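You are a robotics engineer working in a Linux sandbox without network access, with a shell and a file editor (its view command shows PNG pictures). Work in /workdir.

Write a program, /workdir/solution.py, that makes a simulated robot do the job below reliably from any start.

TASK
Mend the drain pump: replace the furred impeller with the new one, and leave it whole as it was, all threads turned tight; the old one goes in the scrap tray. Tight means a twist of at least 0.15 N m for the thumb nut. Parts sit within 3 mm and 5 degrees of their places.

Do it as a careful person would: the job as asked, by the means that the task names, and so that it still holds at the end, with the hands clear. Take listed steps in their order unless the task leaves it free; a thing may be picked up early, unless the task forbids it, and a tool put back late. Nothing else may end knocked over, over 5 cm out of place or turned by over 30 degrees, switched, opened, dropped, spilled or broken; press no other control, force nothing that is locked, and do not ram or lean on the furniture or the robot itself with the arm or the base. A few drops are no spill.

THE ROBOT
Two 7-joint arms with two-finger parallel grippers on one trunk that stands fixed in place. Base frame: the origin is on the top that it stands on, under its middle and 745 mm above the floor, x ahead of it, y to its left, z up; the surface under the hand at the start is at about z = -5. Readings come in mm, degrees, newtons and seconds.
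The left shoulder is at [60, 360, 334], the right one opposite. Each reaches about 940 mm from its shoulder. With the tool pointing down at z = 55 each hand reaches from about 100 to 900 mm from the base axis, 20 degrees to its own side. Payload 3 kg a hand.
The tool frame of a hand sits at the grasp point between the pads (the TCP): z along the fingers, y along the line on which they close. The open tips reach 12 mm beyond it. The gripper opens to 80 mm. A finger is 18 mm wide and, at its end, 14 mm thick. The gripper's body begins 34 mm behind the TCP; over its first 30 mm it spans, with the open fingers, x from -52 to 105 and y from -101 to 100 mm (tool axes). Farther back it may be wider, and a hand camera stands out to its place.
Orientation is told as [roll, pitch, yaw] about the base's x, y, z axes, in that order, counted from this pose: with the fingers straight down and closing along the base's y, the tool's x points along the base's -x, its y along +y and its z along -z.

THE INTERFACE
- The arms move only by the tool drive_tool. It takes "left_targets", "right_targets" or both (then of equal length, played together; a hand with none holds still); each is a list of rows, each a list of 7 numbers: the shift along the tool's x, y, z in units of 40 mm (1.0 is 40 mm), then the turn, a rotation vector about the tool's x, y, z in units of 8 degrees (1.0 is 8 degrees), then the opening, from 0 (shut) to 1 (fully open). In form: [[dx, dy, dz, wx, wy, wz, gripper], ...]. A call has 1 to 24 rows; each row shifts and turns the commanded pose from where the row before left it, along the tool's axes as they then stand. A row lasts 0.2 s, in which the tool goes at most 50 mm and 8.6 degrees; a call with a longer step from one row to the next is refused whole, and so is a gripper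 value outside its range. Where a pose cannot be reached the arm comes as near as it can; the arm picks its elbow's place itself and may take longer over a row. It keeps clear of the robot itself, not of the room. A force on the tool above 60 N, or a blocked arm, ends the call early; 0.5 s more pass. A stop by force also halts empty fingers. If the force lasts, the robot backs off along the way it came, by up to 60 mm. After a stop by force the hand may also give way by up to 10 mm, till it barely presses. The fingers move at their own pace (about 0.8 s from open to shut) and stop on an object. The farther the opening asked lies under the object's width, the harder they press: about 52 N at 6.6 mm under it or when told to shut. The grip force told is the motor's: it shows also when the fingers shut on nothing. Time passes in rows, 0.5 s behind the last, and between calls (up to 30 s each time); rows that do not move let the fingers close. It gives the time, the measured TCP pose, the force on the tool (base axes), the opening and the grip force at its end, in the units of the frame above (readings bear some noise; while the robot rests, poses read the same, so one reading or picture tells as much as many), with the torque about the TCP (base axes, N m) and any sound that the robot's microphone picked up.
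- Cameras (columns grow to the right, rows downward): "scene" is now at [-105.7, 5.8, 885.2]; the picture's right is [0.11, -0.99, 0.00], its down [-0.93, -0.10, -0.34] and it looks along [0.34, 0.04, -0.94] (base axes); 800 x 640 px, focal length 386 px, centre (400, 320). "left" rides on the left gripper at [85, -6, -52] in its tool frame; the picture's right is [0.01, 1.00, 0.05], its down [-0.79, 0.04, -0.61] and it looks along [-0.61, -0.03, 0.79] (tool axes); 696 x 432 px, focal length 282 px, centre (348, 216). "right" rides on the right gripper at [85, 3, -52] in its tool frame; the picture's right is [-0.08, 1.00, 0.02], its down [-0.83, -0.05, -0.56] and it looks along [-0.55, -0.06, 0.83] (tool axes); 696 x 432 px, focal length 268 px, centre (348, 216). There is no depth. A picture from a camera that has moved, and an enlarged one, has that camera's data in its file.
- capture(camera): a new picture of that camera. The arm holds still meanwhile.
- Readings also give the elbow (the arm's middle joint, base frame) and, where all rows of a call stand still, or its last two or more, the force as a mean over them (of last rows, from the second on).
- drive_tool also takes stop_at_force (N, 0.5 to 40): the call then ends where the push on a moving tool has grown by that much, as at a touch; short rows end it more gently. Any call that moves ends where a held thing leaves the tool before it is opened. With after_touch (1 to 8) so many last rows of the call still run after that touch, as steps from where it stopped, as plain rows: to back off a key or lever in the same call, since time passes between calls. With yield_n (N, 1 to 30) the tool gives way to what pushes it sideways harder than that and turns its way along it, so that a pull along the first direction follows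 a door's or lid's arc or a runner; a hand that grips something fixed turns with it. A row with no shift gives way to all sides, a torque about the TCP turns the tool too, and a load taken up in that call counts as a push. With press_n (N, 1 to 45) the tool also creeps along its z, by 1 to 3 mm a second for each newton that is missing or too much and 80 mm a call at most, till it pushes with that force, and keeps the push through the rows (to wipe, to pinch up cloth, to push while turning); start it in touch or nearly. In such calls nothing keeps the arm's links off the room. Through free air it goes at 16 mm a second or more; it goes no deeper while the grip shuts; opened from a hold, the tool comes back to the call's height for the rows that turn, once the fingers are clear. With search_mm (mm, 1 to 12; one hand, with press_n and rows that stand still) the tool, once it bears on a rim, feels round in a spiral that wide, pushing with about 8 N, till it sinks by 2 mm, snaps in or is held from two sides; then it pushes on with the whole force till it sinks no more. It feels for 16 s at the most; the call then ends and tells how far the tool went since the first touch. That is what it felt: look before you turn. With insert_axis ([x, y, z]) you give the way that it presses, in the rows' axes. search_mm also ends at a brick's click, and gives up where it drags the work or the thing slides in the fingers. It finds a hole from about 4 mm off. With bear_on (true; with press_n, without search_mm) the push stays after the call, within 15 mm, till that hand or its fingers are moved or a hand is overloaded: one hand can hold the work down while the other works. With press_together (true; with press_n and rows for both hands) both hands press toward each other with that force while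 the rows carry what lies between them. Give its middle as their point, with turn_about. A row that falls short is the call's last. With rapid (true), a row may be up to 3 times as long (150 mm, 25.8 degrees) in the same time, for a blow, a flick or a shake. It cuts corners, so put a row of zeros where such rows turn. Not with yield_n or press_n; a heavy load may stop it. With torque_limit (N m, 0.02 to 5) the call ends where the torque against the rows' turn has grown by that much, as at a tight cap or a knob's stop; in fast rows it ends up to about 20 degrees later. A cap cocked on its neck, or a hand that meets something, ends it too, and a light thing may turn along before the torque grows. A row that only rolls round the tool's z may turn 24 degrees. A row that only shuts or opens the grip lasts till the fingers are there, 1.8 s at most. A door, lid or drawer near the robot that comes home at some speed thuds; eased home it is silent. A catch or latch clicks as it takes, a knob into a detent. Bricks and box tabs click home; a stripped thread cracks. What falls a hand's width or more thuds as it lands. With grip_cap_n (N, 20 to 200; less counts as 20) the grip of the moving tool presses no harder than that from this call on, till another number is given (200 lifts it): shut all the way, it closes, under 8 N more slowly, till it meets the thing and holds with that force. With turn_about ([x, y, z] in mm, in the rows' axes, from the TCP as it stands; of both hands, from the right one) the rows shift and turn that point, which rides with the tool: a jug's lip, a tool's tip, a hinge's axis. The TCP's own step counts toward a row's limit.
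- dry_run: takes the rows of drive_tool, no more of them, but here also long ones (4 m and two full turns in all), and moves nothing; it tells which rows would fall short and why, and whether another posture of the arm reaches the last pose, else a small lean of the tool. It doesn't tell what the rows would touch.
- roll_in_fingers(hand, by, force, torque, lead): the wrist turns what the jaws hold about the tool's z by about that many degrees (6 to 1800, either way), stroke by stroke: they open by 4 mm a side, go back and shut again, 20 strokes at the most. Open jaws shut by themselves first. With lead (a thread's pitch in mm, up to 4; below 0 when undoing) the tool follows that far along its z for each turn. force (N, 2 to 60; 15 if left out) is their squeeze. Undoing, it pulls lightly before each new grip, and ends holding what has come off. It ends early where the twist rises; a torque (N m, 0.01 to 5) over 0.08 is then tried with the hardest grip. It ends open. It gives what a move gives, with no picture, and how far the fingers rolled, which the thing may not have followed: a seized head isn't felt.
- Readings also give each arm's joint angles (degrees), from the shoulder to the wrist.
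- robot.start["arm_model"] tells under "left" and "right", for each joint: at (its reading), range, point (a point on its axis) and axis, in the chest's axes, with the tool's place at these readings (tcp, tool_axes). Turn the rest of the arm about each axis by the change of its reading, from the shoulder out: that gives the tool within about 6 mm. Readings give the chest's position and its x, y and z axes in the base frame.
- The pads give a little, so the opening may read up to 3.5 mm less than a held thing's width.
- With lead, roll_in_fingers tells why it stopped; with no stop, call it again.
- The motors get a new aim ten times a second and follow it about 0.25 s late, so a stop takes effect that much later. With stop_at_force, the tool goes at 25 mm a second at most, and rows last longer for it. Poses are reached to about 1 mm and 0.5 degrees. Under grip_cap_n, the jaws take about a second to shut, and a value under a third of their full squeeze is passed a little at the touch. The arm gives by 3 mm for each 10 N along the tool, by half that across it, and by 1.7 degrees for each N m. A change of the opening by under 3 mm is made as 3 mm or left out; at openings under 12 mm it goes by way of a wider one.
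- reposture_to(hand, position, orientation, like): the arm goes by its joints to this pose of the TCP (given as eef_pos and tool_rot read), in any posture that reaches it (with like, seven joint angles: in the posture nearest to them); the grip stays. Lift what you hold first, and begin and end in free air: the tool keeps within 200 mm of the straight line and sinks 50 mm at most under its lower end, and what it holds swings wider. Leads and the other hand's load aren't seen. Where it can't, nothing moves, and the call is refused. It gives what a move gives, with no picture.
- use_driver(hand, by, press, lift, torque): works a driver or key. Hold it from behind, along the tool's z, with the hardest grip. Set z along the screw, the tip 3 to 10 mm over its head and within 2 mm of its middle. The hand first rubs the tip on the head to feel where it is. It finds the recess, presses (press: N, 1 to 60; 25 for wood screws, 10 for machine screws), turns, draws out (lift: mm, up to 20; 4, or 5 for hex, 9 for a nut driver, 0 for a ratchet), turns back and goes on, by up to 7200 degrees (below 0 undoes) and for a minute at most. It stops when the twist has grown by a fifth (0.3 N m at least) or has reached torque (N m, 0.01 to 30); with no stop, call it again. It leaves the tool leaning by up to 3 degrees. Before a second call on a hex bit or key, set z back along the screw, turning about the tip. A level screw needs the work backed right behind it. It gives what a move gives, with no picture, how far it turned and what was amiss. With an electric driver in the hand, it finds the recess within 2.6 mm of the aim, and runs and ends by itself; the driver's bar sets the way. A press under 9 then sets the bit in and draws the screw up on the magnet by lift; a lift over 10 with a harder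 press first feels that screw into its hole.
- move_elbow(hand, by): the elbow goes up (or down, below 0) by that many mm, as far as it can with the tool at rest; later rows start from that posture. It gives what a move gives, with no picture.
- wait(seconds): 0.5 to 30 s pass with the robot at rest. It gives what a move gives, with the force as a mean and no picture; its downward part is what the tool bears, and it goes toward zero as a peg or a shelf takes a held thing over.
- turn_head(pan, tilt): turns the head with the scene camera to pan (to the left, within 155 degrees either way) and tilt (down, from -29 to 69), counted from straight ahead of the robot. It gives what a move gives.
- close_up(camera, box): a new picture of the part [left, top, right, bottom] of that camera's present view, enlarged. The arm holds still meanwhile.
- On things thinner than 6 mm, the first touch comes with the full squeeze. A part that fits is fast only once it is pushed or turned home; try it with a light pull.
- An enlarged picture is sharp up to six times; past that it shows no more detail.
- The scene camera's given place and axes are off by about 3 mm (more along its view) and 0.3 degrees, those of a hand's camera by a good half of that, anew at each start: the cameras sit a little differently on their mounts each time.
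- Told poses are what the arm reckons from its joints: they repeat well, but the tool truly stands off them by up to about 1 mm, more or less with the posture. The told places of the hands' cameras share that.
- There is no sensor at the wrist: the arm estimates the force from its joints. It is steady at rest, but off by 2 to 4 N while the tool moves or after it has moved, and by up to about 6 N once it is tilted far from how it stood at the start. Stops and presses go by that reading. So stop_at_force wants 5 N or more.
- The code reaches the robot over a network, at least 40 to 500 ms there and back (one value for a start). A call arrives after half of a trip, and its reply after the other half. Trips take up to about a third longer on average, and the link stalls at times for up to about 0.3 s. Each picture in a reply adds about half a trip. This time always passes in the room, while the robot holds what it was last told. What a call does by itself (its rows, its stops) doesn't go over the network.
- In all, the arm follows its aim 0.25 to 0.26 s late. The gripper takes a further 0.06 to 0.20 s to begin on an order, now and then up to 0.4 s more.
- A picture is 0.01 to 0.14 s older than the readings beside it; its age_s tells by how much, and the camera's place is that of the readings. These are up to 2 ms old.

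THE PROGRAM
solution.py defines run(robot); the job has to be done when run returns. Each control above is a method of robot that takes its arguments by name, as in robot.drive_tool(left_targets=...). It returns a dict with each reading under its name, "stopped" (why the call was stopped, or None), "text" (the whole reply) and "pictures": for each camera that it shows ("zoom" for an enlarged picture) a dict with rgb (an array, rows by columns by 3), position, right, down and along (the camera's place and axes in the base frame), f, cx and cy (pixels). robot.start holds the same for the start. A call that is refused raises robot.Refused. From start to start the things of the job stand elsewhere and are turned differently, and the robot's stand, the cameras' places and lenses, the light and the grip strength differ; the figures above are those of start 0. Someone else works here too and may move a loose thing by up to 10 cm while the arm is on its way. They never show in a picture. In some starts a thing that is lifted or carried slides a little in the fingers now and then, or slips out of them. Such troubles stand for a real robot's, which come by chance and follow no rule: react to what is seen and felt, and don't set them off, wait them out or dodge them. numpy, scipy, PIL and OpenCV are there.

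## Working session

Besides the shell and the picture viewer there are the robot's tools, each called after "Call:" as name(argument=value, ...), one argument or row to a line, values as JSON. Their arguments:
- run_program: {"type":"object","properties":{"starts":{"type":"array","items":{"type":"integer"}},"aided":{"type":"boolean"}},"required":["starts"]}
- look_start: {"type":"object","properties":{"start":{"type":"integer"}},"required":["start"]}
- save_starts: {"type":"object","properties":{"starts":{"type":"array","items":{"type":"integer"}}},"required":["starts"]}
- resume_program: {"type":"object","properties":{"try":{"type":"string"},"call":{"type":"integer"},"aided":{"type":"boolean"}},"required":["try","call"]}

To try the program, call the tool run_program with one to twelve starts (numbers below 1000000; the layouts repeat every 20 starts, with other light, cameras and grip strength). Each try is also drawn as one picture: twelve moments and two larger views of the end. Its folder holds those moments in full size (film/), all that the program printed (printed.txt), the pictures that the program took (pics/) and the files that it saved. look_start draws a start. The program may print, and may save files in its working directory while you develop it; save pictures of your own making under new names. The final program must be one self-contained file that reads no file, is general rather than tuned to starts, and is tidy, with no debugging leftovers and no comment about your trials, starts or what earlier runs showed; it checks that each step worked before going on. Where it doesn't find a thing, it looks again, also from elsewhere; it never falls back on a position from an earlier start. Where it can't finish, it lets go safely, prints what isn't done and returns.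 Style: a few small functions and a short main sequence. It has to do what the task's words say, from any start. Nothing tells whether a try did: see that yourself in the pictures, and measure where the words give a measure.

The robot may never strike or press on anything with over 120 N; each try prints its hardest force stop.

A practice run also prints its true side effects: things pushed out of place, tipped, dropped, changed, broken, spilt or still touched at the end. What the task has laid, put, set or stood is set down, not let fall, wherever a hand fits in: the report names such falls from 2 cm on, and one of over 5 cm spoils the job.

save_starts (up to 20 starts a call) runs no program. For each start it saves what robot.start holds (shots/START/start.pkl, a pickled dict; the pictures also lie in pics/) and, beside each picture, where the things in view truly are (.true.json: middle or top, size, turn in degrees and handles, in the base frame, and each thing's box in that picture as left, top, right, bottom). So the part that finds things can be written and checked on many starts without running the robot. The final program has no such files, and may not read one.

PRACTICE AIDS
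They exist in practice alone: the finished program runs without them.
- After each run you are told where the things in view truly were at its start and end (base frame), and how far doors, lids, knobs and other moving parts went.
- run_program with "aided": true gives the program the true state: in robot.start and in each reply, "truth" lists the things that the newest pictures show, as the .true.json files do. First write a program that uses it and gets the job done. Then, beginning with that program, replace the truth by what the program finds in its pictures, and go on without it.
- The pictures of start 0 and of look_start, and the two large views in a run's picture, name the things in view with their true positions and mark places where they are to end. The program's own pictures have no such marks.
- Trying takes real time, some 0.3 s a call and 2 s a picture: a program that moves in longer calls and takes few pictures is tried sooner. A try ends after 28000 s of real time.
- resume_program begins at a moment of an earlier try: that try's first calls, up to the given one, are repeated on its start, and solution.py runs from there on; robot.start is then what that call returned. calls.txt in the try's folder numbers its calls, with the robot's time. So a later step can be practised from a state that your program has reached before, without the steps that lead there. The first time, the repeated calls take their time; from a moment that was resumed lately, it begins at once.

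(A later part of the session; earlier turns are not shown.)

```bash
cd /workdir; cat dev/p1_vision.py
```

```text
"""Mends the drain pump: thumb nuts and housing off, impellers exchanged, housing and nuts back on.

Poses are 4 x 4 matrices in the base frame, in mm and degrees. A part's origin is the middle of its foot.
A hand's pose has its z pointing back from the fingers, so that a hand reaching down stands upright.
"""
import itertools
from contextlib import suppress

import cv2
import numpy as np
from numpy.linalg import inv, norm
from scipy.spatial.transform import Rotation


class Trouble(Exception):
    """A step did not go as it should."""


# ---------------------------------------------------------------- geometry

def frame(x=0, y=0, z=0, roll=0, pitch=0, yaw=0):
    pose = np.eye(4)
    pose[:3, :3] = Rotation.from_euler('xyz', [roll, pitch, yaw], degrees=True).as_matrix()
    pose[:3, 3] = x, y, z
    return pose


def place_of(pose):
    return pose[:3, 3]


def yaw_of(pose):
    return np.degrees(np.arctan2(-pose[0, 1], pose[1, 1]))


def tilt_of(pose):
    return np.degrees(np.arccos(np.clip(pose[2, 2], -1, 1)))


def upright(pose):
    return frame(*place_of(pose), yaw=yaw_of(pose))


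def above(pose, height):
    return frame(z=height) @ pose


def carried(pose, points):
    return points @ pose[:3, :3].T + pose[:3, 3]


def wrapped(angle, period=360):
    return (angle + period / 2) % period - period / 2


def grid(*axes):
    return np.stack(np.meshgrid(*axes, indexing='ij'), -1).astype(float)


class Solid:
    """A box or a cylinder about its z, given by the pose of its middle and its half sizes."""

    def __init__(self, pose, half, is_round):
        self.pose, self.inverse = pose, inv(pose)
        self.half, self.is_round = np.maximum(half, 0.05), is_round

    def moved(self, pose):
        return Solid(pose @ self.pose, self.half, self.is_round)

    def scaled(self, size):
        return Solid(frame(*place_of(self.pose) * (size - 1)) @ self.pose, self.half * size, self.is_round)

    def edges(self, eye):
        """Pairs of close points along the edges and along the flanks that the eye sees."""
        def span(count):
            return np.linspace(-1, 1, int(count) + 2)[1:-1, None] + [0, 1e-3]

        def line(*columns):
            return np.stack(np.broadcast_arrays(*columns), -1)

        if self.is_round:
            x, y, _ = carried(self.inverse, eye) / self.half
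            flanks = np.arctan2(y, x) + np.arccos(1 / max(np.hypot(x, y), 1)) * np.array([1, -1])
            rim = np.pi * span(10 + 3 * self.half[0])
            lines = [line(np.cos(rim), np.sin(rim), end) for end in (-1, 1)]
            lines += [line(np.cos(flank), np.sin(flank), span(self.half[2])) for flank in flanks]
        else:
            lines = [np.roll(line(span(self.half[axis]), a, b), axis, -1)
                     for axis in range(3) for a in (-1, 1) for b in (-1, 1)]
        return carried(self.pose, np.concatenate(lines) * self.half)

    def hides(self, points, eye):
        start = carried(self.inverse, points) / (self.half - 0.03)
        ray = carried(self.inverse, eye) / (self.half - 0.03) - start + 1e-9
        first, last = np.sort([(-1 - start) / ray, (1 - start) / ray], axis=0)
        enter, leave = first.max(1).clip(0), last.min(1)
        start, ray = start[:, :2], ray[:, :2]
        nearest = np.clip(-(start * ray).sum(1) / (ray ** 2).sum(1), enter, leave)
        return (enter < leave) & (self.is_round * norm(start + nearest[:, None] * ray, axis=1) < 1)

    def distance(self, points):
        return norm((np.abs(carried(self.inverse, points)) - self.half).clip(0), axis=-1)


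def points_of(solids):
    return np.concatenate([solid.edges(np.zeros(3))[::3, 0] for solid in solids])


def cylinder(radius, low, high, **where):
    return Solid(frame(**where) @ frame(z=(low + high) / 2), (radius, radius, (high - low) / 2), True)


def box(xs, ys, zs, **where):
    return Solid(frame(**where) @ frame(*np.mean([xs, ys, zs], 1)), np.ptp([xs, ys, zs], 1) / 2, False)


# ---------------------------------------------------------------- shapes, at the pump's nominal size

STUDS = (-48, 48)
FLANGE_HEIGHT, EAR_HEIGHT, IMPELLER_GAP = 63.4, 29.5, 2.6
NUT = [cylinder(6.5, 0, 6), cylinder(11.4, 4.9, 11.4), cylinder(10.62, 10, 12.5), cylinder(2.62, 0, 12.5)]
IMPELLER = [cylinder(19.2, 0, 2), cylinder(6.27, 1, 19), cylinder(4.85, 5, 20.6),
            *(box((-19.1, 19.1), (-1.17, 1.17), (2, 15.3), yaw=yaw) for yaw in (30, 90, 150))]
HOUSING = [cylinder(27.4, 0.5, EAR_HEIGHT), cylinder(12.4, EAR_HEIGHT, 49.9), cylinder(8.55, 30, 49.9),
           box((-1.9, 1.9), (-42, 42), (2.3, 27.7)),
           *(cylinder(radius, 0.5, EAR_HEIGHT, y=y) for radius in (7.7, 2.8) for y in STUDS),
           *(cylinder(radius, 20, 54.5, z=15.4, pitch=-90) for radius in (8.7, 6))]
CLOSED_PUMP = HOUSING + [solid.moved(frame(0, y, EAR_HEIGHT)) for solid in NUT for y in STUDS]
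PAD_CORNERS = np.array([(-8.75, 0, -9.6), (-8.75, 9.35, -9.6), (-8.75, 9.35, 5.5), (-8.75, 7.9, 5.5),
                        (8.75, 7.9, 5.5), (8.75, 0, 5.5)])


def fingers(gap):
    return [box(xs, side * (gap / 2 + np.array(ys)), zs) for side in (-1, 1)
            for xs, ys, zs in (((-9, 9), (0, 14), (-12.6, 8)), ((-10, 10), (6, 22), (8, 20)),
                               ((-11, 11), (12, 30), (20, 36)))]


def pad_outlines(gap):
    pads = [(PAD_CORNERS + [0, gap / 2, 0]) * [1, side, 1] for side in (-1, 1)]
    return [box(*zip(a, b)) for corners in pads for a, b in zip(corners, corners[1:])]


# ---------------------------------------------------------------- fitting shapes to pictures

def sample(image, pixels):
    return cv2.remap(image, pixels.astype('f4'), None, cv2.INTER_CUBIC)


class Picture:
    """A camera's picture, with the direction and strength of its edges."""

    def __init__(self, shot, correction=0, screens=()):
        self.eye, self.screens = np.array(shot['position']) + correction, screens
        self.axes = np.array([shot['right'], shot['down'], shot['along']])
        self.focal, self.centre = shot['f'], np.array([shot['cx'], shot['cy']]) - 0.5
        self.rgb = np.asarray(shot['rgb'], 'f4')
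        down, right = np.gradient(cv2.GaussianBlur(np.sqrt(self.rgb + 8), (0, 0), 1), axis=(0, 1))
        self.edges = np.dstack([(right ** 2 - down ** 2).sum(2), (2 * right * down).sum(2)])
        self.directions = self.edges / ((right ** 2 + down ** 2).sum(2, keepdims=True) + 0.02)

    def project(self, points):
        seen = (points - self.eye) @ self.axes.T
        return seen[..., :2] / seen[..., 2:].clip(1) * self.focal + self.centre

    def pixels_per_mm(self, point):
        return self.focal / max((point - self.eye) @ self.axes[2], 30)

    def outline(self, solids, pose):
        """The edge points in view, their normals in space, and their normals in the picture as doubled angles."""
        eye = carried(inv(pose), self.eye)
        edges = np.concatenate([solid.edges(eye) for solid in solids])
        edges = carried(pose, edges[~np.any([solid.hides(edges[:, 0], eye) for solid in solids], 0)])
        for screen in self.screens:
            shown = ~screen.hides(edges[:, 0], self.eye)
            edges = edges[shown] if shown.sum() > 30 else edges
        normals = np.cross(edges[:, 1] - edges[:, 0], edges[:, 0] - self.eye)
        u, v = (self.project(edges[:, 1]) - self.project(edges[:, 0])).T
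        doubled = 2 * np.arctan2(u, -v)
        return edges[:, 0], normals / norm(normals, axis=1)[:, None], np.c_[np.cos(doubled), np.sin(doubled)]

    def search(self, solids, guesses, reach, depth):
        """The guesses, each shifted to where it meets the edges best, the likeliest first."""
        step = max(1, reach / 12)
        across = np.arange(-reach, reach + 0.1, step)
        shifts = grid(across, across, np.linspace(-depth, depth, 1 + 2 * int(depth / 2 / step))).reshape(-1, 3)
        directions = cv2.GaussianBlur(self.directions, (0, 0), 0.5 * step * self.pixels_per_mm(place_of(guesses[0])))
        found = []
        for guess in guesses:
            points, _, doubled = self.outline(solids, guess)
            few = slice(None, None, len(points) // 150 + 1)
            scores = (sample(directions, self.project(points[few] + shifts[:, None])) * doubled[few]).sum(2).mean(1)
            found.append((scores.max(), frame(*shifts[scores.argmax()]) @ guess))
        return [pose for _, pose in sorted(found, key=lambda entry: -entry[0])]

    def snap(self, solids, pose, reach, may_turn):
        """The pose, drawn onto the strongest edges within reach."""
        points, normals, doubled = self.outline(solids, pose)
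        steps, middle = np.linspace(-reach, reach, 41), points.mean(0)
        probes = self.project(points[:, None] + steps[:, None] * normals[:, None])
        strength = np.sqrt((sample(self.edges, probes) * doubled[:, None]).sum(2).clip(0))
        strength *= np.exp(-(steps / reach) ** 2 / 2)
        offsets = steps[strength.argmax(1)]
        trust = np.minimum(strength.max(1) / 0.4, 1) * (np.abs(offsets) < reach)
        effects, change = np.c_[normals, np.cross(points - middle, normals)], np.zeros(6)
        damping = np.diag([0.02] * 3 + [10 if may_turn else 1e12] * 3)
        for _ in range(5):
            weighted = effects.T * trust / (1 + ((effects @ change - offsets) * 4 / reach) ** 2)
            change = np.linalg.solve(weighted @ effects + damping, weighted @ offsets)
        return frame(*middle + change[:3], *np.degrees(change[3:])) @ frame(*-middle) @ pose

    def fit(self, solids, pose, reach, may_turn):
        """The pose that fits the edges, and how well each point of its outline is borne out."""
        finest = 2 / self.pixels_per_mm(place_of(pose))
        for snap_reach in np.geomspace(max(reach, finest), max(0.35, finest), 10):
            pose = self.snap(solids, pose, snap_reach, may_turn)
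        points, _, doubled = self.outline(solids, pose)
        return pose, (sample(self.directions, self.project(points[None])) * doubled).sum(2)

    def match(self, solids, guesses, reach, depth=0, may_turn=True):
        """The pose near the guesses that fits best, and the share of its outline that the picture shows."""
        def best_of(poses):
            fits = [self.fit(solids, pose, max(1.2, reach / 10), may_turn) for pose in poses]
            return max(fits, key=lambda fit: np.sum(fit[1] - 0.5))

        pose, _ = best_of(self.search(solids, guesses, reach, depth)[:8])
        ray = place_of(pose) - self.eye
        pose, agreement = best_of(frame(*ray * share) @ pose for share in np.linspace(-0.03, 0.03, 7))
        return pose, agreement.mean()


def enlarged(robot, camera, view, point, width):
    """A new picture of so many mm about a point, which is given as the camera saw it in that view."""
    size = np.array(view.rgb.shape[1::-1])
    half = size / 2 * np.clip(width * view.pixels_per_mm(point) / size[0], 1 / 6, 1)
    middle = np.clip(view.project(point), half, size - half)
    return robot.close_up(camera=camera, box=[int(v) for v in (*middle - half, *middle + half)])['pictures']['zoom']


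# ---------------------------------------------------------------- finding things by their colour

MAP = grid(np.arange(-40, 630, 2), np.arange(-540, 540, 2), 0)[:, :, 0]
LOOKS = {'red': lambda r, g, b: r > 1.9 * g,
         'blue': lambda r, g, b: g + b > 3.6 * r,
         'brass': lambda r, g, b: (r > 1.3 * b) & (g > 1.15 * b) & (r < 1.6 * g)}


def top_view(picture, height):
    return sample(cv2.GaussianBlur(picture.rgb, (0, 0), 0.7), picture.project(MAP + [0, 0, height])).clip(0, 255)


def patches(picture, look, height):
    """The outlines of the patches with that look on a level plane, the largest first."""
    rgb = top_view(picture, height)
    seen = rgb.sum(2) > 0
    table_colour = np.median(picture.rgb.reshape(-1, 3) if seen.mean() < 0.1 else rgb[seen], axis=0)
    mask = (LOOKS[look](*cv2.split((rgb + 5) / (table_colour + 5))) & seen).astype('u1')
    contours, _ = cv2.findContours(cv2.medianBlur(mask, 3), cv2.RETR_LIST, cv2.CHAIN_APPROX_SIMPLE)
    outlines = [MAP[contour[:, 0, 1], contour[:, 0, 0], :2].astype('f4') for contour in contours]
    return sorted((o for o in outlines if cv2.contourArea(o, True) > 60), key=cv2.contourArea, reverse=True)


def leaflet_foot(picture):
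    """The middle of the leaflet's lower edge, with y along that edge, and the edge's length."""
    edges = cv2.Canny(top_view(picture, 0).astype('u1'), 25, 60)
    lines = cv2.HoughLinesP(cv2.dilate(edges, np.ones((2, 1))), 1, np.pi / 720, 100, None, 150, 4)
    found = []
    for u0, v0, u1, v1 in [] if lines is None else lines.reshape(-1, 4):
        a, b = MAP[v0, u0], MAP[v1, u1]
        yaw = wrapped(np.degrees(np.arctan2(a[0] - b[0], b[1] - a[1])), 180)
        if abs(yaw) < 45 and a[0] + b[0] > 400:
            found.append((frame(*(a + b) / 2, yaw=yaw), norm(a - b)))
    return min(found, key=lambda edge: -inv(edge[0])[0, 3] - edge[1] / 10, default=None)


def tray_in(picture, table):
    """The pose of the scrap tray, if the picture shows all of it."""
    for outline in patches(picture, 'red', table + 22)[:1]:
        middle, sides, yaw = cv2.minAreaRect(outline)
        if np.abs(np.sort(sides) - [102, 122]).max() < 16:
            return frame(*middle, table, yaw=yaw + 90 * (sides[0] < sides[1]))
    return None
```

```bash
cd /workdir; cat dev/p2_hand.py
```

```text
# ---------------------------------------------------------------- one hand

TOOL_AXES = np.array([-1, 1, -1])
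GRIPPER_BODY = [box((-24, 24), (-101, 101), (34, 60)), box((-32, 32), (-103, 103), (50, 100)),
                box((-105, 52), (-20, 20), (34, 100)), box((-90, 90), (-90, 90), (100, 150)),
                box((-125, 125), (-125, 125), (150, 270))]
CAMERA, WRIST = np.array([-85, 0, 52]), np.array([0, 0, 210])
WRIST_MIDDLE = -45
SAFE_HEIGHT = 430
RESTING, READY = [60, -32, -50, 122, -25, 80, 20], [53, -20, 0, 127, 0, 73, 0]


class Hand:
    """An arm with its gripper and camera."""

    def __init__(self, robot, name):
        self.robot, self.name, self.reply = robot, name, robot.start
        self.side = 1 if name == 'left' else -1
        self.shoulder = np.array([60, 360 * self.side])
        self.over_bench = frame(330, 0, SAFE_HEIGHT, yaw=-50 * self.side)
        self.out_of_the_way = frame(520, 380 * self.side, SAFE_HEIGHT)
        self.aim, self.opening, self.posture = self.pose, self.gap, None
        self.first_pose, self.first_view = self.pose, Picture(robot.start['pictures'][name])
        self.camera_error = None

    def reading(self, key):
        return self.reply[f'{self.name}_{key}']

    @property
    def pose(self):
        return frame(*self.reading('eef_pos'), *self.reading('tool_rot'))

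    @property
    def gap(self):
        return self.reading('finger_gap')

    def bearing(self, pose):
        ahead, aside = carried(pose, WRIST)[:2] - self.shoulder
        return np.degrees(np.arctan2(aside, ahead))

    def awkwardness(self, pose):
        """A cost for a twisted wrist and a folded arm; infinite near the ends of their ranges."""
        twist = wrapped(self.side * (yaw_of(pose) - self.bearing(pose)) - WRIST_MIDDLE)
        stretch = norm(carried(pose, WRIST)[:2] - self.shoulder)
        return abs(twist + WRIST_MIDDLE) + 2 * max(0, 420 - stretch) if abs(twist) < 140 and stretch > 315 else np.inf

    def coordinates(self, pose):
        """Place, roll, pitch and yaw, with the yaw counted the way that the wrist can turn."""
        roll, pitch, yaw = Rotation.from_matrix(pose[:3, :3]).as_euler('xyz', degrees=True)
        near = self.bearing(pose) + self.side * WRIST_MIDDLE
        if abs(wrapped(yaw - yaw_of(self.aim))) < 15:
            near = self.bearing(self.aim) + self.side * self.reading('joint angles')[6]
        return np.r_[place_of(pose), roll, pitch, near + wrapped(yaw - near)]

    def track(self, start, goal, step, turn=8):
        """Poses along the straight way, at most so many mm and degrees apart."""
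        start, goal = self.coordinates(start), self.coordinates(goal)
        change = np.abs(goal - start)
        count = int(max(norm(change[:3]) / step, change[3:].sum() / turn)) + 2
        return [frame(*point) for point in np.linspace(start, goal, count)]

    def rows(self, track):
        steps = [inv(a) @ b for a, b in zip(track, track[1:])]
        return [np.r_[place_of(step) * TOOL_AXES / 40,
                      Rotation.from_matrix(step[:3, :3]).as_rotvec(degrees=True) * TOOL_AXES / 8,
                      min(self.opening / 80, 1)].tolist() for step in steps]

    def call(self, control, **arguments):
        try:
            return getattr(self.robot, control)(**arguments)
        except self.robot.Refused as refusal:
            raise Trouble(refusal) from refusal

    def can_reach(self, stops):
        rows = [row for a, b in zip(stops, stops[1:]) for row in self.rows(self.track(a, b, 400, 90))]
        with suppress(Trouble):
            return self.call('dry_run', **{f'{self.name}_targets': rows})['text'].startswith('every row is in reach')
        return False

    def act(self, control, **arguments):
        """Runs one of the robot's own routines with this hand and tells why it stopped."""
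        self.reply = self.call(control, hand=self.name, **arguments)
        self.aim = self.pose
        return self.reply['stopped'] or ''

    def drive(self, track, **options):
        """Follows a track; tells whether a touch that was asked for ended it."""
        self.posture = None
        self.reply = self.call('drive_tool', **{f'{self.name}_targets': self.rows(track)}, **options)
        stopped = self.reply['stopped'] or ('out of reach' if 'out of reach' in self.reply['text'] else '')
        lag = place_of(self.pose) - place_of(track[-1])
        twist = Rotation.from_matrix((inv(track[-1]) @ self.pose)[:3, :3]).as_rotvec(degrees=True)
        self.aim = self.pose if stopped else frame(*lag * 0.4) @ track[-1] @ frame(0, 0, 0, *twist * 0.4)
        if stopped and 'as was asked' not in stopped and 'search_mm' not in options:
            raise Trouble(stopped.split(';')[0])
        return bool(stopped)

    def move(self, pose, step=35, **options):
        track = self.track(self.aim, pose, step)
        return any(self.drive(track[first:first + 25], **options) for first in range(0, len(track) - 1, 24))

    def feel_down(self, depth):
        return self.move(above(self.aim, -depth), step=2.5, stop_at_force=7)

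    def feel_for_hole(self):
        self.drive([self.aim] * 14, press_n=10, search_mm=3)

    def creep(self, rise, force):
        """Pulls or pushes in small steps, giving way sideways; tells whether it came so far within that force."""
        command, goal = self.aim, self.pose[2, 3] + rise
        for _ in range(80):
            x, y, z = self.reading('ft_force')
            if abs(z) > force or (goal - self.pose[2, 3]) * rise < 0:
                break
            step = frame(0.1 * x, 0.1 * y, np.sign(rise) * np.clip(0.3 * (force - abs(z)), 1, 3))
            self.drive([command, step @ command])
            self.aim = command = step @ command
        self.move(self.pose, step=3)
        return abs(z) <= force

    def grip(self, opening):
        self.opening = opening
        self.drive([self.aim] * 2)

    def take_posture(self, pose, posture):
        if self.posture is not posture:
            self.move(above(self.aim, SAFE_HEIGHT - self.aim[2, 3]), step=45)
            self.move(pose, step=45)
            self.act('reposture_to', position=place_of(pose).tolist(), orientation=[0, 0, yaw_of(pose)], like=posture)
            self.posture = posture

    def picture(self, point, width):
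        pose = self.pose
        shot = enlarged(self.robot, self.name, self.first_view, carried(self.first_pose @ inv(pose), point), width)
        if self.camera_error is None:
            return Picture(shot)
        return Picture(shot, pose[:3, :3] @ self.camera_error, [solid.moved(pose) for solid in fingers(self.gap)])

    def calibrate(self):
        """Finds where the camera truly sits from how it sees the finger pads."""
        self.grip(20)
        pads, score = self.picture(place_of(self.pose), 130).match(pad_outlines(self.gap), [self.pose], 8, 8, False)
        if score < 0.7:
            raise Trouble(f'the {self.name} camera does not make out the fingers')
        self.camera_error = -place_of(inv(self.pose) @ pads)
```

```bash
cd /workdir; sed -n 1,330p dev/p3_job.py
```

```text
# ---------------------------------------------------------------- the loose parts

ROUND = 30
LEANS = (0, 22, -22, 44)
SPARE_OPENING = 11


class Part:
    """A loose part: its shape, how it is gripped, where it is and where it sits in the pump.

    It is pinched across its width at pinch_height, with the TCP at grip_height, and may be so at every pinch_turn.
    travel is its way along shaft or studs; rests are the pitches and spins in which it can lie on the table.
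    """

    def __init__(self, name, look, size, seat):
        self.name, self.look, self.seat = name, look, seat
        self.solids = [solid.scaled(size) for solid in self.solids]
        self.width, self.pinch_height, self.travel = self.width * size, self.pinch_height * size, self.travel * size
        self.points = points_of(self.solids)
        self.middle = np.array([0, 0, self.points[:, 2].max() / 2])
        self.radius = norm(self.points - self.middle, axis=1).max()
        self.pose, self.lost_at = seat, None

    @property
    def centre(self):
        return carried(self.pose, self.middle)

    def lose(self, place):
        self.pose, self.lost_at = None, place

    def height(self):
        return self.pose[2, 3] - self.seat[2, 3]

    def is_engaged(self):
        """Whether it is on its shaft or studs, all the way down or not."""
        x, y, z = place_of(inv(self.seat) @ self.pose)
        return np.hypot(x, y) < 3 and -3 < z < self.travel and tilt_of(self.pose) < 10

    def is_home(self):
        turned = wrapped(yaw_of(self.pose) - yaw_of(self.seat), self.symmetry)
        return self.is_engaged() and self.height() < 1.5 and abs(turned) < 45

    def seatings(self, hold):
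        return [self.seat @ frame(yaw=yaw) @ hold for yaw in range(0, 360, self.symmetry)]

    def ways_to_lie(self, spot, step):
        poses = []
        for pitch, spin in self.rests:
            lying = frame(pitch=pitch) @ frame(*-self.middle, yaw=spin)
            lying = above(lying, -carried(lying, self.points)[:, 2].min())
            poses += [frame(*spot, yaw=yaw) @ lying for yaw in range(0, 360 if pitch % 180 else self.symmetry, step)]
        return poses

    def grasps(self, leans):
        """Hand poses that pinch it squarely, on a level line."""
        turned = [self.pose @ frame(z=self.pinch_height, yaw=yaw) for yaw in range(0, 360, self.pinch_turn)]
        slope = min(abs(pinch[2, 1]) for pinch in turned) + 0.1
        return [above(upright(pinch), self.grip_rise + 2.6 * (lean != 0)) @ frame(pitch=lean)
                for pinch in turned if abs(pinch[2, 1]) < slope for lean in leans]

    def tilt_when_held(self, hold, lean):
        return tilt_of(frame(pitch=lean) @ inv(hold))

    def landings(self, hold, spots, leans):
        """Hand poses that bring it down on the spots, each with a cost."""
        for lean in leans:
            hanging = frame(pitch=lean) @ inv(hold)
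            x, y, _ = carried(hanging, self.middle)
            lowest = min(carried(hanging, self.points)[:, 2].min(), -15)
            for (cost, spot), yaw in itertools.product(spots, range(0, 360, 30)):
                yield cost + 4 * abs(lean), [spot @ frame(yaw=yaw) @ frame(-x, -y, -lowest, pitch=lean)]


class Nut(Part):
    solids, symmetry, travel = NUT, ROUND, 11.5
    width, pinch_height, pinch_turn, grip_rise = 22.4, 8.5, 15, 6.5
    rests = [(0, 0), (45, 0), (90, 0), (180, 0)]


class Impeller(Part):
    solids, symmetry, travel = IMPELLER, 60, 15.5
    width, pinch_height, pinch_turn, grip_rise = 38.3, 8.5, 60, 7
    rests = [(0, 0), (98, 0), (157, 0), (180, 0)]


class Housing(Part):
    solids, symmetry, travel = HOUSING, 360, 41
    width, pinch_height, pinch_turn, grip_rise = 25.2, 40, 15, 4
    rests = [(0, 0), (90, 24), (90, -24), (90, 132), (90, -132)]


# ---------------------------------------------------------------- the bench: what is where, and the ways between

SURE = 0.58
HOVER = frame(z=35)
TRAY = box((-60, 60), (-50, 50), (0, 25))
MOTOR = [box((-70, 55), (-70, 70), (-FLANGE_HEIGHT, -58)), box((-28, 58), (-28, 28), (-58, -6)),
         cylinder(28, -6, 0), box((-7, 7), (-56, 56), (-6, 0)), *(cylinder(2.3, 0, 41, y=y) for y in STUDS)]
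PUMP_BULK = box((-32, 60), (-32, 32), (-58, 30))
HEAD_POST = box((-60, 95), (-45, 45), (45, 140))


def is_clear(solids, poses, cloud, margin):
    clouds = (carried(inv(pose), cloud) for pose in poses)
    return all(solid.distance(points).min() > margin for points in clouds for solid in solids)


def likeness(pose, other):
    marks = np.array([WRIST, (40, 0, 0)])
    return max(0, 120 - norm(carried(pose, marks) - carried(other, marks)))


class Bench:
    """Knows where things are, and moves the hands among them."""

    def __init__(self, robot):
        self.robot, self.hands = robot, [Hand(robot, 'right'), Hand(robot, 'left')]
        self.hand = self.main_hand = self.hands[0]
        self.held = self.hold = self.pump = self.tray = self.leaflet = None
        self.table, self.size, self.scene_error = 0, 1, np.zeros(3)
        self.parts, self.chosen, self.shunned = [], [], []

    def others(self, but):
        return [part for part in self.parts if part not in (but, self.held) and part.pose is not None]

    def obstacles(self, but=None):
        foot, length = self.leaflet
        half = max(length, 460) - length / 2
        sheet = grid(0, np.arange(-half, half, 12), np.arange(0, 360, 12)).reshape(-1, 3)
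        return np.concatenate([carried(foot @ frame(pitch=36), sheet), carried(self.pump, points_of(MOTOR)),
                               carried(self.tray, points_of([TRAY])),
                               *(carried(part.pose, part.points) for part in self.others(but))])

    def moving_solids(self):
        load = [solid.moved(inv(self.hold)) for solid in self.held.solids] if self.held else []
        return GRIPPER_BODY + fingers(self.hand.gap) + load

    def route(self, start, goal):
        """Up, across at the least height that clears everything, and down."""
        if np.abs(self.hand.coordinates(goal) - self.hand.coordinates(start))[[0, 1, 3, 4, 5]].max() < 5:
            return [goal]
        solids, cloud = self.moving_solids(), self.obstacles()
        for level in np.arange(self.table + 60 - points_of(solids)[:, 2].min(), SAFE_HEIGHT, 20):
            up, down = (above(pose, max(0, level - pose[2, 3])) for pose in (start, goal))
            if is_clear(solids, self.hand.track(up, down, 20), cloud, 18):
                break
        return [up] * int(level > start[2, 3]) + [down] * int(level > goal[2, 3]) + [goal]

    def travel(self, goal):
        """Follows the route, feeling its way where that passes close to something."""
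        for pose in self.route(self.hand.aim, goal):
            if is_clear(self.moving_solids(), self.hand.track(self.hand.aim, pose, 20)[1:], self.obstacles(), 12):
                self.hand.move(pose)
            elif self.hand.move(pose, step=4, stop_at_force=10):
                raise Trouble('the hand met something on its way')

    def withdraw(self):
        if self.parts and self.hand.posture is None:
            self.travel(self.hand.over_bench)

    def rest(self):
        """Takes the arms out of each other's way and out of the head's view."""
        self.withdraw()
        for hand in self.hands:
            hand.take_posture(hand.out_of_the_way, RESTING)

    def get_ready(self):
        """Brings the hand over the bench, with the elbow up."""
        self.withdraw()
        self.hand.take_posture(self.hand.over_bench, READY)

    def use(self, hand):
        if hand is not self.hand:
            self.rest()
            self.hand = hand
        if hand.posture is RESTING or (abs(hand.reading('joint angles')[2]) > 40 and not self.held):
            self.get_ready()
        if hand.camera_error is None:
            hand.calibrate()

    def can_visit(self, poses):
        """Whether the arm gets to the poses with some play, and away again; if need be by way of its ready posture."""
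        stops = [self.hand.aim]
        for pose in poses:
            stops += self.route(stops[-1], pose @ HOVER) + [pose, frame(x=-10) @ pose @ HOVER]
        if self.hand.can_reach(stops + self.route(stops[-1], self.hand.over_bench)):
            return True
        if self.hand.posture is READY:
            return False
        self.get_ready()
        return self.can_visit(poses)

    def is_in_sight(self, point, pose):
        screens = [HEAD_POST] + [PUMP_BULK.moved(self.pump)] * int(point[2] < self.table + 35)
        return not any(screen.hides(point[None], carried(pose, CAMERA))[0] for screen in screens)

    def choose(self, options, part=None, hands=None, margins=(14, 3)):
        """The handiest of the options, each a cost and some hand poses, that a hand can reach with room to spare."""
        def roomy(hand, margin):
            costs = [cost + sum(map(hand.awkwardness, poses)) + 200 * (hand is not self.main_hand)
                     + sum(3 * likeness(poses[0], pose) for pose in self.shunned) for cost, poses in options]
            for index in np.argsort(costs)[:np.isfinite(costs).sum()]:
                poses = options[index][1]
                way = poses + [above(pose @ HOVER, rise) for pose in poses for rise in (-15, 15, 45)]
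                if is_clear(tips, way, cloud, 1.5) and is_clear(GRIPPER_BODY, way, cloud, margin):
                    yield costs[index], poses

        options, cloud = list(options), self.obstacles(but=part)
        tips = fingers(part.width + SPARE_OPENING if part else 80)
        hands = [self.hand] if self.held else hands or self.hands
        for margin in margins:
            for hand in sorted(hands, key=lambda hand: next(roomy(hand, margin), [np.inf])[0]):
                for _, self.chosen in itertools.islice(roomy(hand, margin), 50):
                    self.use(hand)
                    if self.can_visit(self.chosen):
                        return self.chosen[0]
        return None

    def free_spots(self, part):
        """Poses on the table with room round the part, each with a cost."""
        spots = grid(np.arange(160, 560, 30), np.arange(-330, 360, 30), self.table).reshape(-1, 3)
        cloud = self.obstacles(but=part)
        room = np.maximum(part.radius + 30, (1.5 * cloud[:, 2]).clip(0, 90))
        keep_off = [(np.zeros(2), 200), (self.hands[0].shoulder, 350), (self.hands[1].shoulder, 240)]
        if isinstance(part, Housing):
            keep_off += [(place_of(thing)[:2], 135) for thing in [self.tray, self.parts[-1].pose] if thing is not None]
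        return [(norm(spot - place_of(self.pump)), frame(*spot)) for spot in spots
                if all(norm(spot[:2] - cloud[:, :2], axis=1) > room)
                and all(norm(spot[:2] - middle) > distance for middle, distance in keep_off)]

    def tray_spots(self):
        return [(3 * np.hypot(x, y), self.tray @ frame(x, y, 4)) for x in (0, -22, 22) for y in (0, -15, 15)]

    # ------------------------------------------------------------ looking

    def overview(self, pan=0, point=(290, 0, 0), width=1150):
        self.rest()
        self.robot.turn_head(pan=pan, tilt=66)
        view = Picture(self.robot.capture(camera='scene')['pictures']['scene'])
        return Picture(enlarged(self.robot, 'scene', view, np.array(point), width), self.scene_error)

    def spots(self, picture, look, height, largest):
        """The middles of the patches with that look, leaving out what is printed on the leaflet."""
        foot, length = self.leaflet
        sheet = box((0, 1), (-length / 2, length / 2), (0, 350), pitch=36).moved(foot)
        for outline in patches(picture, look, height):
            middle, radius = cv2.minEnclosingCircle(outline)
            spot = np.r_[middle, height]
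            if radius < largest and not sheet.hides((2 * spot - picture.eye)[None], picture.eye)[0]:
                yield spot

    def survey(self):
        """Finds leaflet, tray and pump from the head."""
        for pan in (0, 20, -20):
            picture = self.overview(pan)
            self.leaflet, self.tray = leaflet_foot(picture), tray_in(picture, self.table)
            if self.leaflet is None or self.tray is None:
                continue
            for a, b in itertools.combinations(self.spots(picture, 'brass', 100, 60), 2):
                if 55 < norm(a - b) < 115:
                    middle = (a + b) / 2 - [0, 0, 42]
                    guesses = [frame(*middle, yaw=yaw) for yaw in range(0, 360, 6)]
                    pump, score = self.overview(pan, middle, 250).match(CLOSED_PUMP, guesses, 24, may_turn=False)
                    ray = place_of(pump) - picture.eye
                    self.pump = frame(*ray * (middle[2] - pump[2, 3]) / ray[2]) @ pump
                    if score > 0.45:
                        return
        raise Trouble('the head camera does not show pump, tray and leaflet')

    def measure_pump(self):
        """Two views from the hand give the pump's place and size, and with them the table's height."""
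        eyes, rays, middle = [], [], carried(self.pump, np.array([-10, 0, 25]))
        self.use(self.main_hand)
        self.hand.grip(80)
        for aside in (-50, 50):
            self.travel(frame(*middle + [10, aside, 85], yaw=10))
            picture = self.hand.picture(middle, 230)
            pose, score = picture.match(CLOSED_PUMP, [self.pump @ frame(yaw=yaw) for yaw in (-8, -4, 0, 4, 8)], 24, 16)
            if score < SURE:
                raise Trouble('the hand camera does not make out the pump')
            eyes.append(picture.eye)
            rays.append(place_of(pose) - picture.eye)
        self.size = norm(eyes[0] - eyes[1]) / norm(rays[0] - rays[1])
        pump = frame(*np.mean(eyes, 0) + self.size * np.mean(rays, 0), yaw=yaw_of(pose))
        shift = place_of(pump) - place_of(self.pump)
        self.pump, self.table = pump, pump[2, 3] - FLANGE_HEIGHT * self.size
        self.scene_error = shift
        self.tray = frame(*shift[:2], self.table) @ self.tray
        self.leaflet = frame(*shift[:2], self.table) @ self.leaflet[0], self.leaflet[1]

    def view_from_above(self, point, heights=(65, 100, 150)):
        """Brings the hand's camera over a point; tells whether that could be done."""
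        views = [(2 * (height + back), frame(*point, yaw=yaw) @ frame(-back, 0, height))
                 for height in heights for back in (0, 60) for yaw in range(0, 360, 30)]
        view = self.choose(((cost, [view]) for cost, view in views if self.is_in_sight(point, view)), margins=[14])
        if view is not None:
            self.travel(view)
            self.hand.grip(0 if self.held else 80)
        return view is not None

    def sees(self, part, guesses, reach, depth, sure=SURE):
        """Takes a close picture of the part; notes its pose if it is near one of the guesses."""
        picture = self.hand.picture(carried(guesses[0], part.middle), 3.2 * (part.radius + reach) + 15)
        pose, score = picture.match(part.solids, guesses, reach, depth)
        if score > sure:
            part.pose = pose @ frame(yaw=yaw_of(inv(pose) @ guesses[0]) * (part.symmetry == ROUND))
        return score > sure

    def check(self, part):
        if not self.sees(part, [part.pose], 8, 8):
            raise Trouble(f'the {part.name} is not where it should be')

    def confirms(self, part):
        """Whether a new picture shows the part where it is thought to be, whichever way round."""
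        return self.sees(part, [part.pose @ frame(yaw=yaw) for yaw in range(0, part.symmetry, 180)], 8, 8)

    def wide_views(self, part):
        """Pictures from the head, then from the hand: of where the part went missing and where the head cannot see."""
        yield self.overview()
        for point in (part.lost_at, place_of(self.pump) + [80, 0, 0], (110, 0)):
            point = None if point is None else np.r_[point[:2], self.table + 36]
            if point is not None and self.view_from_above(point, heights=(130, 180)):
                yield self.hand.picture(point, 600)

    def whereabouts(self, part):
        """Where the pictures show something of the part's colour or, near where it went missing, of its shape."""
        for picture in self.wide_views(part):
            if part.look:
```

```bash
cd /workdir; sed -n 330,700p dev/p3_job.py; cat dev/debug.py; cat dev/lg.py; cat dev/sl.sh
```

```text
            if part.look:
                yield from self.spots(picture, part.look, self.table + part.middle[2], part.radius + 15)
            if part.lost_at is not None:
                around = grid((-100, 0, 100), (-100, 0, 100), self.table).reshape(-1, 3) + part.lost_at * [1, 1, 0]
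                guesses = [pose for spot in around for pose in part.ways_to_lie(spot, 12)]
                yield from (carried(pose, part.middle) for pose in picture.search(part.solids, guesses, 50, 0)[:6])

    def find(self, part):
        """Looks at the part where it was, and for it if it is not there."""
        if part.pose is not None:
            if self.view_from_above(part.centre) and self.confirms(part):
                return
            part.lose(part.centre)
        known = [other.centre for other in self.others(but=part)]
        for spot in self.whereabouts(part):
            if all(norm(spot - other) > 12 for other in known) and self.view_from_above(spot):
                if self.sees(part, part.ways_to_lie((*spot[:2], self.table), 6), 16, 8) and self.confirms(part):
                    if all(norm(part.centre - other.centre) > 10 for other in self.others(but=part)):
                        return
                part.pose = None
                known.append(spot)
        raise Trouble(f'the {part.name} is not to be seen')

    def find_tray(self):
        tray = None
        if self.view_from_above(place_of(self.tray), heights=(190, 240)):
            tray = tray_in(self.hand.picture(place_of(self.tray), 600), self.table)
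        if tray is None:
            tray = tray_in(self.overview(), self.table)
        if tray is None:
            raise Trouble('the scrap tray is not to be seen')
        self.tray = tray


# ---------------------------------------------------------------- handling

PITCH, SNUG, TIGHT = 0.7, 0.17, 0.26
FIRM, GENTLE = 47, 15


def reach_round(bench, part, grasp):
    """Brings the open fingers down on either side of the part, looking again on the way."""
    if grasp is None:
        raise Trouble(f'no hand has room to grip the {part.name}')
    hand, hold, lean = bench.hand, inv(part.pose) @ grasp, inv(upright(grasp)) @ grasp
    hand.grip(part.width + SPARE_OPENING)
    bench.travel(grasp @ HOVER)
    bench.check(part)
    grasp = upright(part.pose @ hold) @ lean
    hand.move(grasp @ frame(z=28))
    if hand.move(grasp, step=4, stop_at_force=10):
        raise Trouble(f'the fingers met something by the {part.name}')
    bench.check(part)


def turn_nut(bench, nut, degrees, torque):
    """Some strokes on a nut that lies between the open fingers; tells why they ended."""
    hand = bench.hand
    hand.move(frame(*place_of(nut.pose), yaw=yaw_of(hand.aim)) @ frame(z=nut.pinch_height + nut.grip_rise), step=2)
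    why = hand.act('roll_in_fingers', by=degrees, force=30, lead=PITCH if degrees > 0 else -PITCH, torque=torque)
    hand.opening = 0 if 'come off' in why else hand.gap
    bench.check(nut)
    return why


def pick(bench, part, grasp):
    """Takes the part up, unscrewing it or drawing it off if need be."""
    reach_round(bench, part, grasp)
    hand, is_engaged = bench.hand, part.is_engaged()
    if is_engaged and isinstance(part, Nut):
        if not any('come off' in turn_nut(bench, part, -1800, 1) for _ in range(8)):
            raise Trouble('the thumb nut does not come off')
    hand.grip(0)
    if abs(hand.gap + 1.2 - part.width) > 3:
        raise Trouble(f'the fingers did not close squarely on the {part.name}')
    hold = inv(part.pose) @ hand.pose
    if is_engaged and not hand.creep(part.travel + 1 - part.height(), FIRM):
        raise Trouble(f'the {part.name} is stuck')
    bench.held, bench.hold = part, hold
    hand.move(hand.aim @ frame(z=15), step=4)


def sees_hold(bench):
    """Looks at how the part now lies in the fingers."""
    part, hand = bench.held, bench.hand
    guesses = [hand.pose @ frame(pitch=pitch, yaw=yaw) @ inv(bench.hold)
               for pitch in (0, -6, 6, -14, 14, -24, 24) for yaw in (0, -6, 6)]
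    if hand.gap < 3:
        raise Trouble(f'the {part.name} has left the fingers')
    part.pose = guesses[0]
    is_seen = bench.sees(part, guesses, 8, 10, sure=0.5)
    bench.hold = inv(part.pose) @ hand.pose
    return is_seen


def release(bench):
    hand, bench.held = bench.hand, None
    hand.grip(hand.gap + SPARE_OPENING)
    hand.move(hand.aim @ HOVER, step=15)


def set_down(bench, spots, leans=None):
    """Sets the held part down on one of the spots; as upright as can be, unless leans are given."""
    part, hand = bench.held, bench.hand
    sees_hold(bench)
    leans = leans or [min(LEANS, key=lambda lean: part.tilt_when_held(bench.hold, lean))]
    landing = bench.choose(part.landings(bench.hold, spots, leans), part)
    if landing is None:
        raise Trouble(f'the hand cannot set the {part.name} down there')
    bench.travel(above(landing, 35))
    hand.feel_down(42)
    sees_hold(bench)
    if carried(part.pose, part.points)[:, 2].min() > bench.table + 15:
        raise Trouble(f'the {part.name} met something on its way down')
    release(bench)
    if tilt_of(part.pose) > 10:
        part.lose(part.centre)
    bench.find(part)


def line_up(bench, target):
    """Brings the held part to the target, by sight."""
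    part = bench.held
    bench.travel(above(target, 12) @ bench.hold)
    for _ in range(4):
        if not sees_hold(bench) or tilt_of(bench.hold) > 15:
            raise Trouble(f'the {part.name} does not lie well in the fingers')
        errors = carried(part.pose, part.points) - carried(target, part.points)
        if norm(errors[:, :2], axis=1).max() < 0.5 and np.abs(errors[:, 2]).max() < 3:
            return
        bench.hand.move(target @ bench.hold, step=8)


def recover(bench):
    """After a mishap: sets down what is still held, lets go and backs off."""
    if bench.held and bench.hand.gap > 3:
        with suppress(Trouble):
            if bench.hand.creep(bench.held.travel + 10, FIRM):
                return set_down(bench, bench.free_spots(bench.held))
    hand, part = bench.hand, bench.held
    with suppress(Trouble):
        if part:
            part.lose(place_of(hand.pose))
        if part and hand.gap > 3:
            hand.feel_down(hand.aim[2, 3] - bench.table)
            part.pose = hand.pose @ inv(bench.hold)
    for lean in (0, 5, 5):
        with suppress(Trouble):
            hand.move(frame(*place_of(hand.aim), pitch=lean) @ frame(*-place_of(hand.aim)) @ hand.aim)
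            return release(bench)


# ---------------------------------------------------------------- the steps of the repair

def get_to_know(bench):
    bench.survey()
    bench.measure_pump()
    size, pump = bench.size, bench.pump
    bench.parts = [*(Nut('thumb nut', 'brass', size, pump @ frame(0, y * size, EAR_HEIGHT * size)) for y in STUDS),
                   Housing('housing', None, size, pump),
                   Impeller('furred impeller', 'brass', size, above(pump, IMPELLER_GAP * size)),
                   Impeller('new impeller', 'blue', size, above(pump, IMPELLER_GAP * size))]


def spot_spare(bench, impeller):
    impeller.lose(None)
    spot = next(bench.whereabouts(impeller), None)
    if spot is None:
        impeller.lose(place_of(bench.pump))
        bench.find(impeller)
    else:
        impeller.pose = frame(*spot - impeller.middle)


def lay_aside(bench, part):
    """Brings a part to a free spot, setting it upright as far as the hand can lean."""
    def cost(grasp):
        return 4 * tilt_of(grasp) + 20 * min(part.tilt_when_held(inv(part.pose) @ grasp, lean) for lean in LEANS)

    bench.find(part)
    options = [(cost(grasp), [grasp]) for grasp in part.grasps(LEANS[:1] if part.is_engaged() else LEANS)
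               if bench.is_in_sight(part.centre, grasp)]
    pick(bench, part, bench.choose(options, part))
    set_down(bench, bench.free_spots(part))


def take_squarely(bench, part, hand, destinations=lambda hold: [[]]):
    """Takes an upright part from straight above, first laying it somewhere better if need be."""
    for _ in range(4):
        bench.find(part)
        options = [(0, [grasp, *destination]) for grasp in part.grasps([0]) if bench.is_in_sight(part.centre, grasp)
                   for destination in destinations(inv(upright(part.pose)) @ grasp) if tilt_of(part.pose) < 10]
        grasp = bench.choose(options, part, [hand], [3 if part.is_engaged() else 10])
        if grasp is not None:
            return pick(bench, part, grasp)
        lay_aside(bench, part)
    raise Trouble(f'the {part.name} cannot be taken squarely')


def scrap(bench, impeller):
    if bench.choose(impeller.landings(frame(z=15), bench.tray_spots(), LEANS[:3]), impeller) is None:
        bench.find_tray()
        raise Trouble('no hand reaches the scrap tray')
    take_squarely(bench, impeller, bench.hand)
    bench.find_tray()
    set_down(bench, bench.tray_spots(), LEANS[:3])
    bench.find_tray()
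    if TRAY.moved(bench.tray).distance(impeller.centre) > 0:
        raise Trouble('the furred impeller is not in the tray')


def put_on(bench, part):
    """Sets a part on its shaft or studs, still holding it."""
    hand = bench.main_hand
    take_squarely(bench, part, hand, lambda hold: [[seating] for seating in part.seatings(hold)])
    sees_hold(bench)
    seating = bench.choose([(0, [seating]) for seating in part.seatings(bench.hold)], part)
    if seating is None:
        raise Trouble(f'the hand cannot bring the {part.name} to its seat')
    line_up(bench, above(seating @ inv(bench.hold), part.travel + 5))
    hand.feel_down(part.travel + 9)
    sees_hold(bench)
    if part.height() > part.travel - 2.5:
        hand.feel_for_hole()
        sees_hold(bench)
    if not part.is_engaged():
        raise Trouble(f'the {part.name} does not go on')


def fit_impeller(bench, impeller):
    """Pushes the impeller onto its shaft in the grip, then home by its hub with the shut fingers."""
    put_on(bench, impeller)
    hand = bench.hand
    hand.creep(-impeller.height() - 2, FIRM)
    sees_hold(bench)
    release(bench)
    bench.check(impeller)
    hand.grip(0)
    hand.move(frame(*place_of(impeller.pose) + [0, 0, 38], yaw=yaw_of(hand.aim)), step=4)
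    hand.creep(-impeller.height() - 8, FIRM)
    hand.move(above(hand.aim, 10))
    bench.find(impeller)
    if not impeller.is_home():
        raise Trouble('the new impeller is not home')


def fit_housing(bench, housing):
    put_on(bench, housing)
    bench.hand.creep(-housing.height() - 2, GENTLE)
    sees_hold(bench)
    release(bench)
    bench.find(housing)
    if not housing.is_home():
        raise Trouble('the housing is not down on its seat')


def fit_nut(bench, nut):
    put_on(bench, nut)
    release(bench)
    reach_round(bench, nut, bench.choose([(0, [grasp]) for grasp in nut.grasps([0])], nut))
    if not any('torque asked for' in turn_nut(bench, nut, 900, SNUG) for _ in range(6)):
        raise Trouble('the thumb nut does not get tight')
    if not nut.is_home():
        raise Trouble('the thumb nut sticks above the housing')
    turn_nut(bench, nut, 60, TIGHT)
    release(bench)


def persist(bench, step, *arguments):
    """Does a step, beginning it anew with a free hand, and in another way, whenever something goes wrong."""
    bench.shunned = []
    for _ in range(6):
        try:
            step(bench, *arguments)
            return True
        except Trouble as trouble:
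            print(f'{step.__name__}: {trouble}')
            bench.shunned += bench.chosen[:1]
            recover(bench)
    return False


def run(robot):
    bench = Bench(robot)
    if not persist(bench, get_to_know):
        return print('Not done: the whole repair.')
    first_nut, second_nut, housing, old, new = bench.parts
    steps = [(spot_spare, new), (lay_aside, first_nut), (lay_aside, second_nut), (lay_aside, housing), (scrap, old),
             (fit_impeller, new), (fit_housing, housing), (fit_nut, first_nut), (fit_nut, second_nut)]
    for step, part in itertools.dropwhile(lambda step: persist(bench, *step), steps):
        print(f'Not done: {step.__name__}, {part.name}.')
    persist(bench, Bench.rest)


# ======================= practice instrumentation (not part of the final program)
import time as _time, traceback as _tb, builtins as _bi, pickle as _pk
_S = dict(t=0, n=0, truth=[], calls=0, t0=_time.time())
def _f(v, d=1): return '[' + ' '.join(f'{x:.{d}f}' for x in np.ravel(v)) + ']'
def _p(T): return _f(place_of(T)) + f'y{yaw_of(T):.1f}t{tilt_of(T):.1f}'
def _log(*a):
    with open('log.txt', 'a') as f: _bi.print(f"{_S['calls']}|{_S['t']:.0f}", *a, file=f)
def print(*a): _log('!!', *a); _bi.print(*a)
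class _Spy:
    def __init__(s, r):
        s._r = r; s.start = r.start; s.Refused = r.Refused
        if not {'left', 'right'} <= set(r.start.get('pictures') or ()):
            s.start = dict(r.wait(seconds=0.5)); s.start['pictures'] = {c: r.capture(camera=c)['pictures'][c] for c in ('left', 'right')}
    def __getattr__(s, k):
        def call(**kw):
            try: r = getattr(s._r, k)(**kw)
            except s.Refused as e: _log('REFUSED', k, str(e)[:200]); raise
            finally: _S['calls'] += 1
            _S['t'] = r.get('time_s', _S['t'])
            if k in ('close_up', 'capture'): _S['truth'] = r.get('truth') or []; return r
            if k == 'dry_run':
                if not r['text'].startswith('every'): _log('  dry', r['text'][:130].replace('\n', ' '))
                return r
            h = kw.get('hand') or ('left' if 'left_targets' in kw else 'right')
            o = {a: b for a, b in kw.items() if a in ('stop_at_force', 'press_n', 'search_mm', 'by', 'torque_limit')}
            _log('   ' if not (o or r['stopped']) else ' *', k[:5], h[0], o or '', _f(r[h + '_eef_pos']), _f(r[h + '_tool_rot']), 'F' + _f(r[h + '_ft_force'], 0),
                 'Tz', r[h + '_ft_torque'][2], 'gap', r[h + '_finger_gap'], 'j' + _f(r[h + '_joint angles'], 0), (r['stopped'] or '').split(';')[0][:70], r.get('fingers rolled', ''),
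                 *[l[:200] for l in r['text'].split('\n') if 'reach' in l or 'sound' in l or 'heard' in l])
            return r
        return call
_match = Picture.match
def _m(s, solids, guesses, *a, **k):
    t = _time.time(); pose, sc = _match(s, solids, guesses, *a, **k); _S['n'] += 1
    im = s.rgb.astype('u1')[..., ::-1].copy()
    for u, v in s.project(s.outline(solids, pose)[0]).clip(-99, 2000): cv2.circle(im, (int(u * 16), int(v * 16)), 14, (0, 255, 0), -1, cv2.LINE_AA, 4)
    cv2.putText(im, f'{sc:.2f}', (600, 24), 0, .8, (0, 255, 255), 2); cv2.imwrite(f"m{_S['n']:03d}.jpg", im)
    T = sorted([t for t in _S['truth'] if 'centre' in t], key=lambda t: norm(np.array(t['centre']) - place_of(pose) - [0, 0, 10]))[:1]
    _log(f" m{_S['n']}", _S.pop('who', len(solids)), f'{sc:.2f}', _p(pose), 'd' + _f(place_of(pose) - place_of(guesses[0])), *[f"TRUE {t['name'][:7]}{_f(t['centre'], 0)}t{t['tilt']}" for t in T])
    return pose, sc
Picture.match = _m
_sees = Bench.sees
def _se(s, part, *a, **k): _S['who'] = part.name[:7] + ('(held)' if s.held is part else ''); return _sees(s, part, *a, **k)
Bench.sees = _se
_persist = persist
def persist(bench, step, *a):
    _log('==', step.__name__, *[x.name + ' seat ' + _p(x.seat) for x in a], f'k={bench.size:.4f} table={bench.table:.1f} real={_time.time() - _S["t0"]:.0f}')
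    return _persist(bench, step, *a)
_run = run
def run(robot):
    try: _run(_Spy(robot)); _log('== END', f'real={_time.time() - _S["t0"]:.0f}')
    except Exception: _log('CRASH', _tb.format_exc()); _bi.print('CRASH', _tb.format_exc()[-300:])
import sys,glob,re
# lg.py RUN [mode]  : summary of logs
for d in sorted(glob.glob(f'/workdir/runs/{sys.argv[1]}*'),key=lambda d:int(d.split('start')[-1])):
    try: L=open(d+'/log.txt').read().split('\n')
    except: print(d,'no log'); continue
    sc=[float(m[1]) for l in L if (m:=re.search(r' m\d+ .*? (\d\.\d\d) \[',l))]
    print(d.split('/')[-1],'low scores',sorted(sc)[:4],'dry',sum(' dry ' in l for l in L),'left',sum(' drive l' in l for l in L),'search',sum('search_mm' in l for l in L),[l for l in L if re.match(r'\d+.*(END|CRASH)',l)])
    for l in L:
        if '!!' in l or 'REFUSED' in l or 'Error' in l: print('    ',l[:200])
#!/bin/bash
# sl.sh run from to : log lines by call number
awk -F'|' -v a=$2 -v b=$3 '$1+0>=a && $1+0<=b' /workdir/runs/$1/log.txt | sed -E 's/ Tz -?[0-9.]+//; s/drive //; s/ +/ /g; s/stopped in row [0-9]+ \([a-z]+ hand\)//; s/the force on the tool changed.*/TOUCH/; s/stop_at_force/saf/' | { if [ -z "$4" ]; then sed -E 's/ j\[[^]]*\]//'; else cat; fi; } | cut -c1-260
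```

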